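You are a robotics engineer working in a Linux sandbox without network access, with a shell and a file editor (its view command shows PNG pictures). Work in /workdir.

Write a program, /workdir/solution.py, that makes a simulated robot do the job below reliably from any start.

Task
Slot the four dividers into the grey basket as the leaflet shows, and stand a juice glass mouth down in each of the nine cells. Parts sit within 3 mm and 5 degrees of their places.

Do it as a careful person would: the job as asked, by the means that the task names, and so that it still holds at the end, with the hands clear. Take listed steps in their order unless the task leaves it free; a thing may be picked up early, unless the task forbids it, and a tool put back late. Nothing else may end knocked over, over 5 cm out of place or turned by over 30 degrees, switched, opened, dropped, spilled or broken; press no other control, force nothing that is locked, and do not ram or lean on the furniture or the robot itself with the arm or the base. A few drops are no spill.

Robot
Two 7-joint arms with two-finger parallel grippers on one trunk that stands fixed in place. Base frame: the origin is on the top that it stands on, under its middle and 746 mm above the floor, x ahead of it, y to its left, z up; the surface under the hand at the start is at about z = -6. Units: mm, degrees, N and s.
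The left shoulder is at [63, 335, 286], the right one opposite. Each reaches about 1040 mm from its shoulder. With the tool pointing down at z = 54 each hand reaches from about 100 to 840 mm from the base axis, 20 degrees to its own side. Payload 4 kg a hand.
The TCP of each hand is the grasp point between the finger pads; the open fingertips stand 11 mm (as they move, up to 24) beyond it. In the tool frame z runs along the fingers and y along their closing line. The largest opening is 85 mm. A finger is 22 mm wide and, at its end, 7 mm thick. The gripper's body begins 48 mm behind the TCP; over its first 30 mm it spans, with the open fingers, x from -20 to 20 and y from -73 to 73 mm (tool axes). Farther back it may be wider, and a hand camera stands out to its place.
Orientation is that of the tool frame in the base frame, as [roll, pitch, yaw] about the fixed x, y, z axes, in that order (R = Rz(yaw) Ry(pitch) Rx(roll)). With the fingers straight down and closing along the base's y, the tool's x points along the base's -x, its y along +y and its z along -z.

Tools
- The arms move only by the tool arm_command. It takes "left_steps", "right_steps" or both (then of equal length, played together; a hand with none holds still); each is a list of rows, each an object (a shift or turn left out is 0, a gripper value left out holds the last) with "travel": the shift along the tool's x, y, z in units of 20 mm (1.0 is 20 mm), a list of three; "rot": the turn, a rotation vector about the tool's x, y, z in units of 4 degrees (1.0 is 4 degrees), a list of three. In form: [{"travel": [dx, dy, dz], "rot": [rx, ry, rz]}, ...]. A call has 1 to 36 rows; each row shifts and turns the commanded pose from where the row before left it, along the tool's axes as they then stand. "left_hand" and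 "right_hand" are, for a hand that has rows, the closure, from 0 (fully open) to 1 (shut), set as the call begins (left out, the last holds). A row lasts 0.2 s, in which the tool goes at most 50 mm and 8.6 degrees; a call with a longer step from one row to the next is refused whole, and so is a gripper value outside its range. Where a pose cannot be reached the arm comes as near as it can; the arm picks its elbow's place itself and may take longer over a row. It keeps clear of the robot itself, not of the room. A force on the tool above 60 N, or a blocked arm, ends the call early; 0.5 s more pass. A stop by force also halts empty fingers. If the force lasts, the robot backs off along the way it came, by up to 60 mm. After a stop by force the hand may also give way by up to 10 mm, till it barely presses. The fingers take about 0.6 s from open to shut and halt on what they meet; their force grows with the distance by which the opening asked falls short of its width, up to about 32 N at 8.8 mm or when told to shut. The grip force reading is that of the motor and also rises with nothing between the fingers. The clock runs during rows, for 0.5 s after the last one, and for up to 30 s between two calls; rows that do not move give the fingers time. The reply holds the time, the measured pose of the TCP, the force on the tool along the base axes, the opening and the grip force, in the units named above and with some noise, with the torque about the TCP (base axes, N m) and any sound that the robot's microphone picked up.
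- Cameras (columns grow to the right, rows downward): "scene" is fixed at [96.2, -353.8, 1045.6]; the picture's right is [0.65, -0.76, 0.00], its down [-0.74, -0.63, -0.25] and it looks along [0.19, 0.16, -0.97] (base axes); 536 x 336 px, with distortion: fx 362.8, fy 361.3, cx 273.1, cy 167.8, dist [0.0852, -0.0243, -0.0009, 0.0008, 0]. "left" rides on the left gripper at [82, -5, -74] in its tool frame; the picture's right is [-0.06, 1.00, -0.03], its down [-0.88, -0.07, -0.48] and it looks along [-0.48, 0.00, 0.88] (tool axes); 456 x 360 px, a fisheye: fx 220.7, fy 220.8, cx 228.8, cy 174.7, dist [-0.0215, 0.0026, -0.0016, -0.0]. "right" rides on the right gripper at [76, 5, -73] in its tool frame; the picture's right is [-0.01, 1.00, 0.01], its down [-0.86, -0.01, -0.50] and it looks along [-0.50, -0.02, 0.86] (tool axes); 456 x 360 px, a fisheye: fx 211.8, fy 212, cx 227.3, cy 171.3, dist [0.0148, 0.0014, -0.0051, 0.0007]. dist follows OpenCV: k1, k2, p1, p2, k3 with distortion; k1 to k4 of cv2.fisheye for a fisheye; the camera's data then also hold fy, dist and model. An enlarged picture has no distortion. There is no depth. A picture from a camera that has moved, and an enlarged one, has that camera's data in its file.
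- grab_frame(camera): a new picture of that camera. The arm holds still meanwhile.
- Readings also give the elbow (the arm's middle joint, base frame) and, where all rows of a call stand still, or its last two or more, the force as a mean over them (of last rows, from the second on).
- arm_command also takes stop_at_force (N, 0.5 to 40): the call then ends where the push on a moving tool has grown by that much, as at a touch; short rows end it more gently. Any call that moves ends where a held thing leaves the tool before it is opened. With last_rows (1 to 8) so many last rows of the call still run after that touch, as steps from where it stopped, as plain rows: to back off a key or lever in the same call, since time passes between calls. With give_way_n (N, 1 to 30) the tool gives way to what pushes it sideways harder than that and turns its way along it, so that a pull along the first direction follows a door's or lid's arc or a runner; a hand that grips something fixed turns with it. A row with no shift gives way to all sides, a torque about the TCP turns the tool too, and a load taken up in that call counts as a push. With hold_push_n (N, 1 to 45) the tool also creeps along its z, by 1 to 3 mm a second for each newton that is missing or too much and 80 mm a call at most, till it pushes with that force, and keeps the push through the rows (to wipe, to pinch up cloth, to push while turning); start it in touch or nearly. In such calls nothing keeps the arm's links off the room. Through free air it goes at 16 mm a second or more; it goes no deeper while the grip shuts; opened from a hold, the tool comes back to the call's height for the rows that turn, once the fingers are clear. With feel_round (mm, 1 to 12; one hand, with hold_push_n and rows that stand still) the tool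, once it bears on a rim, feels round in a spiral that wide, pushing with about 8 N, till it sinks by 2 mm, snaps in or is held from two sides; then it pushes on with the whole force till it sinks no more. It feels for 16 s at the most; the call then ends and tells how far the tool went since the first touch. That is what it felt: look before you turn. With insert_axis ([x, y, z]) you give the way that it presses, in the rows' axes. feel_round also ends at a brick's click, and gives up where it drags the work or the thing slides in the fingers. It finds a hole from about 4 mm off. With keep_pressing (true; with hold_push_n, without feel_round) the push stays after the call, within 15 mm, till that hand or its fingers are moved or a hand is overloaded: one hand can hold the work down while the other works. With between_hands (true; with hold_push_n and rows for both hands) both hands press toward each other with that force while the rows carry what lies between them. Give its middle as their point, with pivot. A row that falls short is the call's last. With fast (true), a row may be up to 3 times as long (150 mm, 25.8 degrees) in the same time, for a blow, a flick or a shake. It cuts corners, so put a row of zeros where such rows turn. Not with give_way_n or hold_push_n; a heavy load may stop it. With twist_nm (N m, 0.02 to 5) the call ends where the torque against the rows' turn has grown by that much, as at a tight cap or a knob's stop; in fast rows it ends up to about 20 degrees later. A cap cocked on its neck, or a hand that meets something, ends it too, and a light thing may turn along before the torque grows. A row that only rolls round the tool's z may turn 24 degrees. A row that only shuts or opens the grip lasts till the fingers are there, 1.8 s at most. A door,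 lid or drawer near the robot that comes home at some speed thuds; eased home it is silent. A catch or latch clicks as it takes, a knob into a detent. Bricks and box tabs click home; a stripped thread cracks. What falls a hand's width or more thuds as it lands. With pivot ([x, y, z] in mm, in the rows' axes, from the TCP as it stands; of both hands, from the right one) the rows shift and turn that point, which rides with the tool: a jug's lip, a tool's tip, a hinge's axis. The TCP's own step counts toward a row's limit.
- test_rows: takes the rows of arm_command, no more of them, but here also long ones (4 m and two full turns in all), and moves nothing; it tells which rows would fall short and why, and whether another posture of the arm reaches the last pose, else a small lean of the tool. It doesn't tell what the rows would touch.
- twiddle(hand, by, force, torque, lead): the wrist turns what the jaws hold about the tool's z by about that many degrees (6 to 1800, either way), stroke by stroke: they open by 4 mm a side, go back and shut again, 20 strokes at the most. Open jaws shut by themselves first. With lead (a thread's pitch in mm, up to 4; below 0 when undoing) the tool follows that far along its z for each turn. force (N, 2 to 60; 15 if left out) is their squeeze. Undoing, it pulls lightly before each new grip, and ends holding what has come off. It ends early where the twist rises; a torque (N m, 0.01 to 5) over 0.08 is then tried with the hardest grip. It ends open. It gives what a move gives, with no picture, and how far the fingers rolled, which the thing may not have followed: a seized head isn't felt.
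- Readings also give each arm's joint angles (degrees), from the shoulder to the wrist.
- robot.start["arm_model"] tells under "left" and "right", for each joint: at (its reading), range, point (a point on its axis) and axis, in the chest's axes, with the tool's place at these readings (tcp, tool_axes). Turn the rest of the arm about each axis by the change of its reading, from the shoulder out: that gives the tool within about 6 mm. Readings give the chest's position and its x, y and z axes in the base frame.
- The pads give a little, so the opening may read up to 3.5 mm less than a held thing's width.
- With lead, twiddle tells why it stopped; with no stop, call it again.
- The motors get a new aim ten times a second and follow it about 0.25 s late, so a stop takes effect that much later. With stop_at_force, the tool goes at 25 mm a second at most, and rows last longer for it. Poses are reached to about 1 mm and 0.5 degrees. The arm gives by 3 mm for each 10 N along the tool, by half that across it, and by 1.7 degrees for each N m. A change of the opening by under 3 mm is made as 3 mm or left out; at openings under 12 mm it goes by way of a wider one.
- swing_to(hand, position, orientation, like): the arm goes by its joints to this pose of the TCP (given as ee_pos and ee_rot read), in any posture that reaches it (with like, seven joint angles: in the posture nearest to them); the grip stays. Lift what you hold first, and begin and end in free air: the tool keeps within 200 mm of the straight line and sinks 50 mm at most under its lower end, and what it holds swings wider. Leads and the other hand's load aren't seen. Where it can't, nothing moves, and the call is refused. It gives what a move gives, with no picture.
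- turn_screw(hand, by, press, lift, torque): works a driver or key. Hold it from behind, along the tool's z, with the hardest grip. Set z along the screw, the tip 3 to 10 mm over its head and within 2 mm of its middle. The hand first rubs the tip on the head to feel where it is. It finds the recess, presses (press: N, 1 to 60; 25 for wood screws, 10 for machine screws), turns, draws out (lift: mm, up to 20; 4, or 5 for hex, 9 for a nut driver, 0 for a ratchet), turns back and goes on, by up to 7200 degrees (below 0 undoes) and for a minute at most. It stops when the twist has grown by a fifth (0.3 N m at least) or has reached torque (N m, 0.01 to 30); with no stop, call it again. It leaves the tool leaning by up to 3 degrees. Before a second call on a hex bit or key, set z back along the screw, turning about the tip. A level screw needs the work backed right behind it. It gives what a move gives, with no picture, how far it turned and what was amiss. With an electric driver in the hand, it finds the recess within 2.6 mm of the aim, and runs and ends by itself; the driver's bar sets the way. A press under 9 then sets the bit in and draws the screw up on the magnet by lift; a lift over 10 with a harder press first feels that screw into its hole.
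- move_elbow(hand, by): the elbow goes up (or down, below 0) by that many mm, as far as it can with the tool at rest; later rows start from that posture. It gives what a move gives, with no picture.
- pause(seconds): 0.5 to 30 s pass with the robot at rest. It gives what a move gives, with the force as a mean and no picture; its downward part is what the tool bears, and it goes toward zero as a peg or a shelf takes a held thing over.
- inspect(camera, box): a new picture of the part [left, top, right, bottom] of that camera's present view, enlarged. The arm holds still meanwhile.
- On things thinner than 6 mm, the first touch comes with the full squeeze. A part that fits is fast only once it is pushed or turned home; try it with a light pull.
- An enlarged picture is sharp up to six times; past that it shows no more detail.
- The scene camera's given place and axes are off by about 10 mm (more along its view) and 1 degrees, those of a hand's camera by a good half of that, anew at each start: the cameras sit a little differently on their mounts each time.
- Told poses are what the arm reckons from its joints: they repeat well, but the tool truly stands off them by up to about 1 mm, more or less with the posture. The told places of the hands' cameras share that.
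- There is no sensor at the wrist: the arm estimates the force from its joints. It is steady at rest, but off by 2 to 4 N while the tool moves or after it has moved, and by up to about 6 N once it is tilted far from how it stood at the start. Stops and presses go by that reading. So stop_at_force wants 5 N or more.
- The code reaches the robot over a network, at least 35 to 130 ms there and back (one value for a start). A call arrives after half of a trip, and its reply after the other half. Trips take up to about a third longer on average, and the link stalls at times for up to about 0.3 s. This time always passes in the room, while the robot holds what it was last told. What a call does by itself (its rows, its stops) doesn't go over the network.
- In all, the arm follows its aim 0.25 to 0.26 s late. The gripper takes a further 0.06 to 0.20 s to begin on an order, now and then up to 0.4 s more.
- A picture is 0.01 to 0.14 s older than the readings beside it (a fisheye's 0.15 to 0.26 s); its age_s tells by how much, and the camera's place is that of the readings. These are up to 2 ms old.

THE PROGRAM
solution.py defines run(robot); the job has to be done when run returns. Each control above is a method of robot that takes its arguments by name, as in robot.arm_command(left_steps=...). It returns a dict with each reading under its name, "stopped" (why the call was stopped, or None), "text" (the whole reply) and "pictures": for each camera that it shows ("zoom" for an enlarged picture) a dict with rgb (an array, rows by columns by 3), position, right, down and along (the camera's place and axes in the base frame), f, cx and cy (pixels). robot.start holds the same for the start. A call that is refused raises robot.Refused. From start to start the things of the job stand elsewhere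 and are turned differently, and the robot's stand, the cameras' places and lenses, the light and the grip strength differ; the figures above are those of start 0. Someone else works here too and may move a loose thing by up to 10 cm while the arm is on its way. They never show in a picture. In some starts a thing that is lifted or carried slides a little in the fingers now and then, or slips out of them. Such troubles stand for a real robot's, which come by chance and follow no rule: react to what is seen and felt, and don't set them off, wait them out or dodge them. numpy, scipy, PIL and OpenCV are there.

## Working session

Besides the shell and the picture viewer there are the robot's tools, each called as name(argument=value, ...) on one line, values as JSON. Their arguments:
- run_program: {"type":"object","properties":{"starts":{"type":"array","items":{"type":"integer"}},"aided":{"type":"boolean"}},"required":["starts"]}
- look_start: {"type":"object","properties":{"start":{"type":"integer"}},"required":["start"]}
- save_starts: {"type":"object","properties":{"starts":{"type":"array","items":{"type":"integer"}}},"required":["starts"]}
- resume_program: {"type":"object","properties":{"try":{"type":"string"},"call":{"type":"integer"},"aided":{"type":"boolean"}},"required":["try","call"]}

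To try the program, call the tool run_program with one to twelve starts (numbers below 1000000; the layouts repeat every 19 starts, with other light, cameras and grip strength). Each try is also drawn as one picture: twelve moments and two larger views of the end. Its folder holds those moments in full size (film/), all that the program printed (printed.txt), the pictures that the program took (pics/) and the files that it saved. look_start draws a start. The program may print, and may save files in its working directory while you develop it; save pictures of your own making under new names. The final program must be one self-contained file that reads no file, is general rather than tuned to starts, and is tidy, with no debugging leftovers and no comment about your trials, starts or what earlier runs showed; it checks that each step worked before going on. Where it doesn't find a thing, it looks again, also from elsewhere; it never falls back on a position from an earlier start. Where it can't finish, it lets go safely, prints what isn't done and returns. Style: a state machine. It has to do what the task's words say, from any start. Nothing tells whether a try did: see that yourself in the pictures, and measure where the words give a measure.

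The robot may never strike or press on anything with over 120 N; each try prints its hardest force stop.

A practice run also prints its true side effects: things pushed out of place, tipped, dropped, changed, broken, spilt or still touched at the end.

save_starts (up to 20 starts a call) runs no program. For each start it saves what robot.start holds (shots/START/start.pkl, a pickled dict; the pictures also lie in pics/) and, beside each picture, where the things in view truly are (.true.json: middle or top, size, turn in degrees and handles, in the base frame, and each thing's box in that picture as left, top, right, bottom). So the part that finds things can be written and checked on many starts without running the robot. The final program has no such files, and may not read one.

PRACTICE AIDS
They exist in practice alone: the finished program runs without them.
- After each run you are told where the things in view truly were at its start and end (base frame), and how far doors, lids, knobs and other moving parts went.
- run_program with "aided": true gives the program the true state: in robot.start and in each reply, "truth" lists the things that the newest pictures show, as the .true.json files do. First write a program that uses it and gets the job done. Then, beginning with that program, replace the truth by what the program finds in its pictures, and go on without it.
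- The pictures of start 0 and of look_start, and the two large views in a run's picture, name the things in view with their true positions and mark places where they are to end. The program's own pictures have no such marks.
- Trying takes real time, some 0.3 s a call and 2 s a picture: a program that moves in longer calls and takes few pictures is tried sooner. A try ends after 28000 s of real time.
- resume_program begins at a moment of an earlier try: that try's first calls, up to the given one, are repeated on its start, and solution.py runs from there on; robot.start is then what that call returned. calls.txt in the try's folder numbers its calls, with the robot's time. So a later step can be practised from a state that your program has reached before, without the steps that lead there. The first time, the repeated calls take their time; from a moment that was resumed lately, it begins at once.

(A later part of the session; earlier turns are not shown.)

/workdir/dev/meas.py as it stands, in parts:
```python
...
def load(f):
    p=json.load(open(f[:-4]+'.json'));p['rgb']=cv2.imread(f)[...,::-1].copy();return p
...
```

```bash
cd /workdir && sed -n 1,330p parts/50_job.py
```

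```text
# ---------------------------------------------------------------- the job

CELL_PITCH = 63.5        # at the kit's nominal size
TRAY_FLOOR = 4           # above the bench
HOVER = 65               # how far over a thing's place the hand stands to look at it
JAMMED = 13              # a part that bears higher than this over its seat has not gone in
GRAZING = 150            # the cost of a plan in which the hand may brush against something
MOST_TROUBLES = 16
IN_HAND_TRUST = np.array([0.4, 0, 1])   # in a picture of a held part: toward the camera, between the fingers, upward


class State(Enum):
    WITHDRAW = auto()
    SURVEY = auto()
    CALIBRATE = auto()
    CHOOSE = auto()
    SEARCH = auto()
    APPROACH = auto()
    CONFIRM = auto()
    GRASP = auto()
    CARRY = auto()
    STAND = auto()
    ALIGN = auto()
    INSERT = auto()
    VERIFY = auto()
    INSPECT = auto()
    RECOVER = auto()
    RETIRE = auto()
    DONE = auto()


@dataclass(eq=False)
class Slot:
    """Where one part belongs, in the basket's frame."""
    name: str
    kind: Part
    pose: Pose
    tries: int = 0
    filled: bool = False


def leaflet(scale):
    """The slots in the leaflet's order: blue dividers from side to side, yellow ones across them, then the rows."""
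    blue = Divider("long divider", scale, warmths=(-0.1, -0.4), notched_below=False)
    yellow = Divider("cross divider", scale, warmths=(0.33, 0.6), notched_below=True)
    glass, pitch = Glass(scale), CELL_PITCH * scale
    return [Slot("far long divider", blue, level([pitch / 2, 0, 0], 90)),
            Slot("near long divider", blue, level([-pitch / 2, 0, 0], 90)),
            Slot("right cross divider", yellow, level([0, -pitch / 2, 0])),
            Slot("left cross divider", yellow, level([0, pitch / 2, 0])),
            *(Slot(f"{row} {column} glass", glass, level([i * pitch, j * pitch, glass.height - blue.height]))
              for i, row in ((1, "far"), (0, "middle"), (-1, "near"))
              for j, column in ((-1, "right"), (0, "centre"), (1, "left")))]


class Job:
    """The state machine. Each state is a method that gives the next state, or raises Trouble."""

    def __init__(self, robot):
        self.robot, self.room = robot, Room()
        self.arms = left, right = Arm(robot, "left", self.room), Arm(robot, "right", self.room)
        left.other, right.other = right, left
        self.cameras = {arm: Camera(arm) for arm in self.arms}
        self.troubles = 0
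        self.basket = None
        self.slots = []
        self.loose = []          # the parts that were seen outside their slots
        self.unsearched = []     # places to look for more, the likeliest first
        self.glass_spots = []    # places where glasses were seen standing
        self.bearings = itertools.cycle((135, 45, 120, 60, 150, 30))
        self.inspection_due = False
        self.arm = left          # the arm at work, ...
        self.slot = None         # ... the slot that it is filling, ...
        self.part = None         # ... the part for that, where it stood, turned to face the hand's camera, ...
        self.hold = None         # ... the tool's pose in that part's frame, ...
        self.seat = None         # ... and that frame's place in the basket's

    def run(self):
        state = State.WITHDRAW
        while state is not State.DONE:
            try:
                state = getattr(self, state.name.lower())()
            except (Trouble, self.robot.Refused) as trouble:
                print(f"{state.name.lower()}: {trouble}")
                self.troubles += 1
                if state is State.RETIRE:
                    break
                state = State.RECOVER if self.troubles < MOST_TROUBLES else State.RETIRE
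        missing = [slot.name for slot in self.slots if not slot.filled] if self.slots else ["all parts"]
        print("Not done: " + ", ".join(missing) if missing else "Done: all dividers and glasses are in their places.")

    # What the states share.

    @property
    def bench(self):
        """The height of the bench top."""
        return self.basket.pose.p[2] - self.basket.kind.height

    @property
    def carry_height(self):
        return self.bench + 160 + 0.7 * self.slot.kind.height

    @property
    def hover(self):
        """A leaning hand stands higher over a divider, to see the far end past its own palm."""
        lean = np.degrees(np.arcsin(self.hold.R[2, 0]))
        return HOVER + (2.2 * max(lean - 15, 0) if isinstance(self.slot.kind, Divider) else 0)

    def in_basket(self, place, margin=0):
        return self.basket.gap(place * [1, 1, 0]) < margin

    def overlook(self, place, height, details):
        """Shots of a place on the bench from two sides above it."""
        shots, camera = [], self.cameras[self.arm]
        aside = 65 * heading(self.basket.pose.yaw + next(self.bearings))
        for side in (aside, -aside):
            self.arm.rise()
            camera.move_over([*place[:2], self.bench + height] + side, range(-30, 300, 15), (20, 30, 10))
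            shots.append(camera.look(*details))
        return shots

    def study(self, *details):
        """Enlarged views from the working hand's camera."""
        return self.cameras[self.arm].look(*details)[1:]

    def crowding(self, tools, things):
        """Per tool pose, a cost for how near the open hand comes to the things."""
        shape = hand_shape(self.slot.kind.opening)
        centres = np.array([tool @ shape[:, :3] for tool in tools])
        gaps = np.min([np.full(len(tools), 10.0), *((thing.gap(centres) - shape[:, 3]).min(1) for thing in things)], 0)
        return 3 * (10 - gaps) + GRAZING * (gaps < 2)

    def supply(self):
        """The loose parts that suit the present slot."""
        return [thing for thing in self.loose if thing.kind.name == self.slot.kind.name]

    def neighbours(self):
        """The parts in the basket that stand as high as the one for the present slot."""
        return [Thing(slot.kind, self.basket.pose @ slot.pose) for slot in self.slots
                if slot.filled and slot.kind.name == self.slot.kind.name]

    def seats(self):
        """The ways round in which the part may sit in its slot."""
        return [self.slot.pose @ level([0, 0, 0], yaw) for yaw in self.slot.kind.turns]

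    def stations(self, kind):
        """Where to take a part: to the slot. A fallen glass is stood on its tray, or else laid there more handily."""
        if not isinstance(kind, FallenGlass):
            return [self.slot]
        standing = level(np.median(self.glass_spots, 0))
        lying = kind.lying(standing.p + (kind.half - kind.height) * UP, -75 * np.sign(standing.p[1]))
        lying = lying.nudged([kind.half - kind.top, 0, 0, 0, np.degrees(kind.taper), 0])
        return [replace(self.slot, pose=self.basket.pose.inverse() @ standing),
                replace(self.slot, pose=self.basket.pose.inverse() @ lying, kind=kind)]

    def plans(self, arm, part):
        """Ways for an arm to take a part to the slot, as (cost, arm, the part's frame, hold, posture over it)."""
        frames = [part.pose @ level([0, 0, 0], yaw) for yaw in part.kind.turns]
        around = [self.basket, *self.neighbours(), *self.loose]
        trespass = length((part.pose.p - arm.other.kinematics.shoulder)[:2]) < 300
        for awkwardness, hold in part.kind.holds:
            grasps = [frame @ hold for frame in frames]
            releases = [self.basket.pose @ seat @ hold for seat in self.seats()]
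            costs, postures = arm.options(grasps, self.carry_height)
            end_costs, ends = arm.options(releases, self.carry_height)
            end_costs += self.crowding(releases, self.neighbours())[:, None]
            costs += (end_costs.ravel() + arm.effort(postures[:, :, None], ends.reshape(-1, 7))).min(2)
            costs += 0.3 * arm.effort(postures, arm.joints) + self.crowding(grasps, around)[:, None]
            costs += awkwardness + 20 * (arm is not self.arm) + 60 * trespass
            costs, postures = costs.reshape(-1, len(SWIVELS)), postures.reshape(-1, len(SWIVELS), 7)
            for k, (row, choices) in enumerate(zip(costs, postures)):
                if np.isfinite(row.min()):
                    yield row.min(), arm, frames[k // 2], hold, choices[row.argmin()]

    def holding(self):
        return len(self.arm.load) > 0 and self.arm.width > 1.5

    def check_hold(self):
        if not self.slot.kind.widths[0] < self.arm.width < self.slot.kind.widths[1]:
            raise Trouble(f"the fingers do not hold the {self.slot.kind.name}")

    def let_go(self):
        """Open just wide enough to come clear of the part, draw back, and open fully."""
        self.arm.grip(max(self.slot.kind.opening - 2, self.arm.width))
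        self.arm.load, self.part = NO_LOAD, None
        self.arm.glide(self.arm.aim.raised(np.clip(self.carry_height - self.arm.aim.p[2], 0, self.hover)), step=15)
        self.arm.grip(WIDE_OPEN)

    def set_down(self, release):
        """Sink toward a pose till the held part bears, and let go."""
        self.arm.glide(release.raised(-12), step=4, touch=8)
        self.let_go()

    def put_back(self):
        """Set the held part down where it was taken from."""
        grasp = self.part.pose @ self.hold
        if length((self.arm.aim.p - grasp.p)[:2]) > 5 or self.arm.aim.angle_to(grasp) > 3:
            self.arm.rise(step=10)
            self.arm.reach([grasp], self.carry_height)
        self.set_down(grasp)

    def track_basket(self, views):
        """The basket as the views show it; it counts as shifted only where that fits clearly better."""
        kind, pose = self.basket.kind, self.basket.pose
        return max((match(kind, pose, views, span) for span in ((2, 2, 1.5, 0, 0, 0.4), (7, 7, 1.5, 0, 0, 3))),
                   key=lambda seen: seen.fit - 0.03 * length(seen.pose.p - pose.p))

    def see_basket(self, views):
        basket = self.track_basket(views)
        if basket.fit < 0.35:
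            raise Trouble("the basket is not where it was")
        self.basket = basket

    def judge(self, slot, views):
        """The part in a slot, seated or perched, or None. If it is seen, note whether it sits well."""
        kind, place = slot.kind, self.basket.pose @ slot.pose
        seated = match(kind, place, views, kind.seated_span)
        perched = match(kind, place.raised(22), views, (8, 5, 26, 0, 14, 0))
        seen = perched if perched.fit > seated.fit + 0.17 else seated
        if seen.fit < 0.45:
            return None
        miss = length((place.inverse() @ seen.pose.p) / kind.leeway)
        slot.filled = place.angle_to(seen.pose) < 2 and miss < min(0.9 + 0.1 * slot.tries, 1.3)
        return seen

    # The states.

    def withdraw(self):
        """The arms may begin close to a wall or a shelf: take them into the open."""
        for arm in sorted(self.arms, key=lambda arm: -arm.outward * arm.pose.p[1]):
            arm.withdraw()
        return State.SURVEY

    def survey(self):
        """Find the basket roughly."""
        views = []
        for arm in sorted(self.arms, key=lambda arm: arm.outward * arm.pose.p[1]):
            place = [235, arm.outward * (110 + 70 * (self.troubles % 4)), 300]
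            arm.reach([pointing_down(place, 180 + arm.outward * twist) for twist in (0, 15, 45)], extra=[0, 0, 30])
            views += self.cameras[arm].look()
        kind = Basket(1.0)
        self.basket = Thing(kind, spot_basket(views, kind, kind.height / 2).raised(kind.height / 2))
        self.room.middle = self.basket.pose.p
        return State.CALIBRATE

    def calibrate(self):
        """Measure the basket, and how the cameras sit on the hands, from many sides."""
        shots, guess = [], self.basket.pose
        for arm in self.arms:
            for twist, lean, height in ((0, 0, 230), (0, 35, 300), (90, 35, 230), (90, 5, 180), (180, 15, 210)):
                place = guess.p + height * UP + (35 - 2.2 * lean) * heading(180 + arm.outward * twist)
                try:
                    self.cameras[arm].move_over(place, (twist, twist + 15, twist - 15), (lean,))
                except Trouble:
                    continue
                shots.append(self.cameras[arm].look(corners(guess, 125 if shots else 140)))
                if len(shots) == 1:
                    guess = spot_basket(shots[0][:1], self.basket.kind, guess.p[2])
            if sum(views[0].camera.arm is arm for views in shots) < 3:
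                raise Trouble(f"the {arm.side} camera gets too few views of the basket")
        self.arm = self.arms[-1]
        self.basket = calibrate(shots, guess)
        if self.basket.fit < 0.6 or abs(self.basket.kind.scale - 1) > 0.15:
            raise Trouble("the views of the basket disagree")
        self.slots = leaflet(self.basket.kind.scale)
        trays = spot_trays([views[0] for views in shots], self.bench)
        self.unsearched = 2 * sorted(trays, key=lambda place: -place[1] * self.arm.outward)
        self.unsearched += [np.array([x, self.basket.pose.p[1] + y, self.bench])
                            for y in (300, -300, 150, -150, 420, -420) for x in (400, 220)]
        return State.CHOOSE

    def choose(self):
        """Take up the first slot that is still empty."""
        if self.inspection_due:
            return State.INSPECT
        self.slot = next((slot for slot in self.slots if not slot.filled), None)
        if self.slot is None or self.troubles > MOST_TROUBLES:
            return State.RETIRE
        if self.supply():
            return State.APPROACH
        return State.SEARCH if self.unsearched else State.RETIRE

    def search(self):
        """Look for loose parts at the next likely place; for a fallen glass only when none is left standing."""
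        place = self.unsearched.pop(0)
        self.arm = self.arms[0] if place[1] > 0 else self.arms[1]
        quarters = [corners(level([place[0] + x, place[1] + y, self.bench + 45]), 98)
                    for x in (-92, 92) for y in (-92, 92)]
        shots = self.overlook(place, 320, quarters)
        views = [view for shot in shots for view in shot[1:]]
        found = []
        for kind in dict.fromkeys(slot.kind for slot in self.slots if not slot.filled):
            finder = find_glasses if isinstance(kind, Glass) else find_dividers
            found += finder(views, kind, self.bench + TRAY_FLOOR + kind.height)
        found = [thing for thing in found if not self.in_basket(thing.pose.p)]
        self.loose = found + [old for old in self.loose if all(length(old.pose.p - new.pose.p) > 25 for new in found)]
        self.glass_spots += [thing.pose.p for thing in found if isinstance(thing.kind, Glass)]
        if isinstance(self.slot.kind, Glass) and self.glass_spots and not self.supply():
            kind = FallenGlass(self.basket.kind.scale)
            fallen = find_fallen_glasses(shots, kind, [*place[:2], self.bench + TRAY_FLOOR + kind.half])
            self.loose += [thing for thing in fallen if not self.in_basket(thing.pose.p)][:1]
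        return State.CHOOSE

    def approach(self):
        """Take the better arm over a loose part, in a posture from which it can also reach the slot."""
        part = max(self.supply(), key=lambda thing: (self.in_basket(thing.pose.p), thing.fit > 0.3, thing.pose.p[0]))
        self.loose = [thing for thing in self.loose if thing is not part]
        self.arm.rise()
        for self.slot in self.stations(part.kind):
            plans = list(self.plans(self.arm, part))
            if all(plan[0] > 45 for plan in plans):
                plans += self.plans(self.arm.other, part)
            if any(plan[0] < GRAZING for plan in plans):
                break
        self.unsearched.insert(0, part.pose.p)
        for _, self.arm, frame, self.hold, posture in sorted(plans, key=lambda plan: plan[0])[:8]:
            grasp = frame @ self.hold
            if self.arm.travel(posture, grasp.raised(self.carry_height - grasp.p[2])) and self.arm.can_glide(grasp):
                self.part = replace(part, pose=frame)
                del self.unsearched[0]
                return State.CONFIRM
        raise Trouble(f"no arm finds a way to the {part.kind.name}")

    def confirm(self):
        """See from close by that the part is still there, and exactly where."""
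        kind, frame = self.part.kind, self.part.pose
        self.arm.glide((frame @ self.hold).raised(self.hover), opening=WIDE_OPEN)
        seen = match(kind, frame, self.study(*kind.details(frame)), kind.loose_span)
```

```bash
cd /workdir && python3 - <<'E'
import json,glob,os
for n in ['000_left','000_right','010_left','018_right','030_left','036_left','043_left','048_left','053_left','167_right','479_right','484_right','489_right','496_right']:
    p=json.load(open('runs/032_start94/pics/%s.json'%n));print(n,[round(v) for v in p['position']],[round(v,2) for v in p['along']],[round(v,2) for v in p['right']])
E
python3 - <<'E'
import glob,re
for d in sorted(glob.glob('/workdir/runs/03[12]_*')):
    L=[l.split() for l in open(d+'/calls.txt')]
    t=[float(l[1]) for l in L];k=[l[3] for l in L]
    i=k.index('test_rows')
    print(d.split('/')[-1],'calls',len(L),'end',t[-1],'first pick at',t[i],'swings before',k[:i].count('swing_to'),'swings total',k.count('swing_to'))
E
```

```text
000_left [297, -40, 301] [0.36, -0.01, -0.93] [-0.05, 1.0, -0.03]
000_right [257, -310, 343] [0.41, 0.04, -0.91] [-0.0, 1.0, 0.04]
010_left [160, 88, 374] [0.35, 0.09, -0.93] [-0.3, 0.95, -0.02]
018_right [158, -87, 373] [0.4, -0.07, -0.91] [0.26, 0.97, 0.04]
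030_left [369, -112, 284] [0.36, 0.09, -0.93] [-0.3, 0.95, -0.03]
036_left [395, -61, 352] [-0.23, -0.07, -0.97] [-0.31, 0.95, 0.0]
043_left [352, -16, 282] [0.01, -0.23, -0.97] [-1.0, -0.05, 0.0]
048_left [352, -80, 234] [0.01, 0.28, -0.96] [-1.0, -0.04, -0.02]
053_left [350, -58, 264] [-0.11, 0.04, -0.99] [-0.21, -0.98, -0.02]
167_right [391, -57, 353] [-0.17, 0.09, -0.98] [0.28, 0.96, 0.03]
479_right [352, -35, 232] [0.04, -0.32, -0.95] [1.0, 0.0, 0.04]
484_right [354, -63, 262] [-0.16, -0.03, -0.99] [-0.01, -1.0, 0.04]
489_right [314, -285, 318] [-0.07, 0.04, -1.0] [-0.87, -0.49, 0.04]
496_right [403, -380, 318] [0.02, -0.1, -0.99] [-0.87, -0.49, 0.03]
031_start81 calls 601 end 1192.1 first pick at 318.9 swings before 42 swings total 119
031_start82 calls 666 end 1256.8 first pick at 339.0 swings before 51 swings total 122
031_start83 calls 758 end 1599.1 first pick at 338.1 swings before 52 swings total 149
031_start84 calls 574 end 1170.3 first pick at 401.2 swings before 57 swings total 129
031_start85 calls 549 end 1014.7 first pick at 364.3 swings before 57 swings total 107
031_start86 calls 680 end 1329.2 first pick at 348.6 swings before 51 swings total 142
031_start87 calls 620 end 1154.5 first pick at 351.0 swings before 66 swings total 129
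031_start88 calls 618 end 1125.0 first pick at 355.3 swings before 59 swings total 124
031_start89 calls 613 end 1185.5 first pick at 407.9 swings before 73 swings total 137
031_start90 calls 557 end 1118.0 first pick at 423.2 swings before 68 swings total 121
031_start91 calls 613 end 1249.6 first pick at 449.5 swings before 64 swings total 127
031_start92 calls 653 end 1243.5 first pick at 294.0 swings before 53 swings total 128
032_start100 calls 573 end 1096.1 first pick at 313.0 swings before 44 swings total 110
032_start101 calls 582 end 1086.5 first pick at 434.1 swings before 73 swings total 119
032_start102 calls 552 end 979.5 first pick at 341.5 swings before 55 swings total 106
032_start103 calls 576 end 1106.6 first pick at 364.6 swings before 57 swings total 130
032_start104 calls 575 end 1003.3 first pick at 346.0 swings before 56 swings total 107
032_start93 calls 561 end 1024.0 first pick at 307.1 swings before 50 swings total 115
032_start94 calls 619 end 1598.4 first pick at 874.8 swings before 86 swings total 146
032_start95 calls 547 end 957.2 first pick at 255.7 swings before 34 swings total 87
032_start96 calls 554 end 1008.8 first pick at 356.0 swings before 56 swings total 110
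032_start97 calls 555 end 907.1 first pick at 191.7 swings before 34 swings total 87
032_start98 calls 561 end 996.7 first pick at 388.4 swings before 65 swings total 115
032_start99 calls 573 end 1015.4 first pick at 335.6 swings before 53 swings total 106
```

```bash
cd /workdir && python3 - <<'E'
import cv2,glob,numpy as np
F=sorted(glob.glob('runs/032_start94/film/*.png'))
ims=[cv2.imread(f) for f in F[2:8]]
print(ims[0].shape)
ims=[cv2.resize(i,(800,500)) for i in ims]
cv2.imwrite('/tmp/f94.png',np.vstack([np.hstack(ims[k:k+2]) for k in (0,2,4)]))
E
sed -n 330,520p parts/50_job.py; grep -n "def move_over" -A22 parts/40_see.py
```

```text
(400, 640, 3)
        seen = match(kind, frame, self.study(*kind.details(frame)), kind.loose_span)
        if seen.fit < 0.5:
            raise Trouble(f"the {kind.name} is not where it was")
        self.part = seen
        return State.GRASP

    def grasp(self):
        """Narrow the fingers just above the part, see that they are over it, and close them round it."""
        kind, grasp = self.part.kind, self.part.pose @ self.hold
        self.arm.glide(grasp.raised(33), opening=kind.opening)
        if match(kind, self.part.pose, self.cameras[self.arm].look(), (2, 2, 0, 0, 0, 0)).fit < 0.4:
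            raise Trouble(f"the {kind.name} is not under the fingers")
        if self.arm.glide(grasp, step=5, touch=10):
            raise Trouble(f"the fingers met something beside the {kind.name}")
        shortfall = (self.arm.pose.p - grasp.p) @ self.part.pose.R
        self.hold = self.hold.shifted(shortfall * [1, 0, 1])
        self.arm.grip(0)
        self.check_hold()
        self.arm.load = np.column_stack([self.hold.inverse() @ kind.balls[:, :3], kind.balls[:, 3]])
        return State.CARRY

    def carry(self):
        """Lift the part clear, and take it over its slot. A glass that slides down lets the fingers close further."""
        grasp, gripped = self.arm.aim, self.arm.width
        for height, step in ((25, 8), (self.carry_height - grasp.p[2], 25)):
            self.arm.glide(grasp.raised(height), step=step)
            self.check_hold()
            if self.arm.width < gripped - 1.5:
                raise Trouble(f"the {self.slot.kind.name} slides in the fingers")
        seats = self.seats()
        releases = [self.basket.pose @ seat @ self.hold for seat in seats]
        self.seat = seats[self.arm.reach(releases, self.carry_height, self.crowding(releases, self.neighbours()))]
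        self.check_hold()
        return State.STAND if isinstance(self.part.kind, FallenGlass) else State.ALIGN

    def stand(self):
        """Set a glass that had fallen over down on its tray."""
        spot = self.basket.pose @ self.seat
        self.set_down(spot @ self.hold)
        self.loose.append(Thing(self.slot.kind, spot))
        self.troubles += 1
        return State.CHOOSE

    def align(self):
        """See the basket, and how the part sits in the fingers, from right above the slot."""
        kind = self.slot.kind
        self.arm.glide((self.basket.pose @ self.seat @ self.hold).raised(self.basket.kind.height + 25))
        held = self.arm.pose @ self.hold.inverse()
        views = self.study(*self.basket.kind.details(self.basket.pose), kind.details(held)[0])
        self.see_basket(views)
        self.check_hold()
        seen = match(kind, held.raised(-7), views, (1.5, 2, 12, 0, 0, 0))
        if seen.fit > 0.5:
            self.hold = self.hold.shifted(-(held.inverse() @ seen.pose.p) * IN_HAND_TRUST)
        return State.INSERT

    def insert(self):
        """Lower the part till it bears. A divider has little play, and is jiggled past the rim and the notches."""
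        release = self.basket.pose @ self.seat @ self.hold
        self.slot.tries += 1
        self.arm.glide(release.raised(self.basket.kind.height + 20))
        for snag in self.slot.kind.snags:
            jiggle = [release.shifted(swing * heading(release.yaw) + (snag + height) * UP)
                      for height, swing in zip(np.arange(6, -7, -0.75), itertools.cycle((2.2, -2.2)))]
            self.arm.glide(release.raised(snag + 7), *jiggle, release.raised(snag - 7), step=2.3, touch=15)
        self.arm.glide(release.raised(-22), step=2.5, touch=8)
        self.check_hold()
        if self.arm.pose.p[2] - release.p[2] > JAMMED:
            raise Trouble(f"the {self.slot.name} does not go in")
        self.let_go()
        return State.VERIFY

    def verify(self):
        """See that the part sits in its slot. In doubt, and after the last of a kind, an inspection follows."""
        slot, self.inspection_due = self.slot, True
        place = self.basket.pose @ self.seat
        views = self.study(*self.basket.kind.details(self.basket.pose), *slot.kind.details(place))
        self.see_basket(views)
        self.judge(slot, views[1:])
        self.inspection_due = not slot.filled or all(other.filled for other in self.slots if other.kind is slot.kind)
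        return State.CHOOSE

    def inspect(self):
        """Look over the basket and the latest kind of parts in it. A part seen off its place counts as loose."""
        contents = corners(self.basket.pose.raised(30), self.basket.kind.half + 8, 30)
        shots = self.overlook(self.basket.pose.p, 295, [contents])
        whole, views = [shot[0] for shot in shots], [shot[-1] for shot in shots]
        if self.track_basket(views).fit < 0.55:
            found = relocate(self.basket.kind, self.basket.pose, whole, 0)
            if found.fit > 0.6 and length(found.pose.p - self.basket.pose.p) > 7:
                self.basket = found
                raise Trouble("the basket has been moved")
        self.see_basket(views)
        for view in views:
            view.told = self.basket.pose @ self.track_basket([view]).pose.inverse() @ view.told
        self.loose = [thing for thing in self.loose if not self.in_basket(thing.pose.p)]
        for slot in self.slots:
            if slot.kind is self.slot.kind and slot.tries:
                seen = self.judge(slot, views)
                if seen and not slot.filled:
                    self.loose.append(seen)
        self.inspection_due = False
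        return State.CHOOSE

    def recover(self):
        """Empty the hand, and see anew how things stand where it went wrong."""
        if not self.slots:
            return State.SURVEY
        if self.part is None:
            return State.CHOOSE
        self.inspection_due |= self.in_basket(self.arm.pose.p, 40)
        if self.holding():
            self.put_back()
        else:
            self.let_go()
        self.unsearched.insert(0, self.arm.pose.p)
        return State.SEARCH

    def retire(self):
        """Set down what the hand still holds, and take both arms aside."""
        if self.holding():
            try:
                self.put_back()
            except Trouble:
                self.set_down(self.arm.aim.raised(self.bench - self.arm.aim.p[2]))
        if self.part is not None:
            self.let_go()
        for arm in (self.arm, self.arm.other):
            arm.park()
        return State.DONE


def run(robot):
    Job(robot).run()
30:    def move_over(self, place, twists, leans):
31-        """Take the camera to a place, with the hand twisted outward and leant by any of the given angles."""
32-        tools = [pointing_down(place, 180 + self.arm.outward * twist, lean) for twist in twists for lean in leans]
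33-        self.arm.reach([tool.shifted(-tool.R @ CAMERA_PLACE) for tool in tools],
34-                       extra=[abs(lean - leans[0]) for _ in twists for lean in leans])
35-
36-
37-class View:
38-    """One picture of a hand camera, as layers: its shade, and warm against cold colour as warmth and tint."""
39-
40-    def __init__(self, camera, picture):
41-        axes = np.transpose([picture["right"], picture["down"], picture["along"]])
42-        self.camera, self.tool = camera, camera.arm.pose
43-        self.told = Pose(np.array(picture["position"], float), Rotation.from_matrix(axes).as_matrix())
44-        self.focal = np.array([picture["f"], picture.get("fy", picture["f"])])
45-        self.centre = np.array([picture["cx"], picture["cy"]]) - 0.25
46-        self.fisheye = picture.get("model") == "fisheye"
47-        self.lens = [*picture["dist"][3::-1], 1.0] if self.fisheye else None
48-        colours = cv2.GaussianBlur(np.float32(picture["rgb"]), (0, 0), 0.6) + 12
49-        self.open = self.unhidden(camera.arm, colours.shape[1::-1])
50-        self.shade = colours.mean(2)
51-        warm, cold = colours @ np.float32([2 / 3, 1 / 3, 0]), colours[..., 2]
52-        if self.fisheye not in camera.casts:
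```

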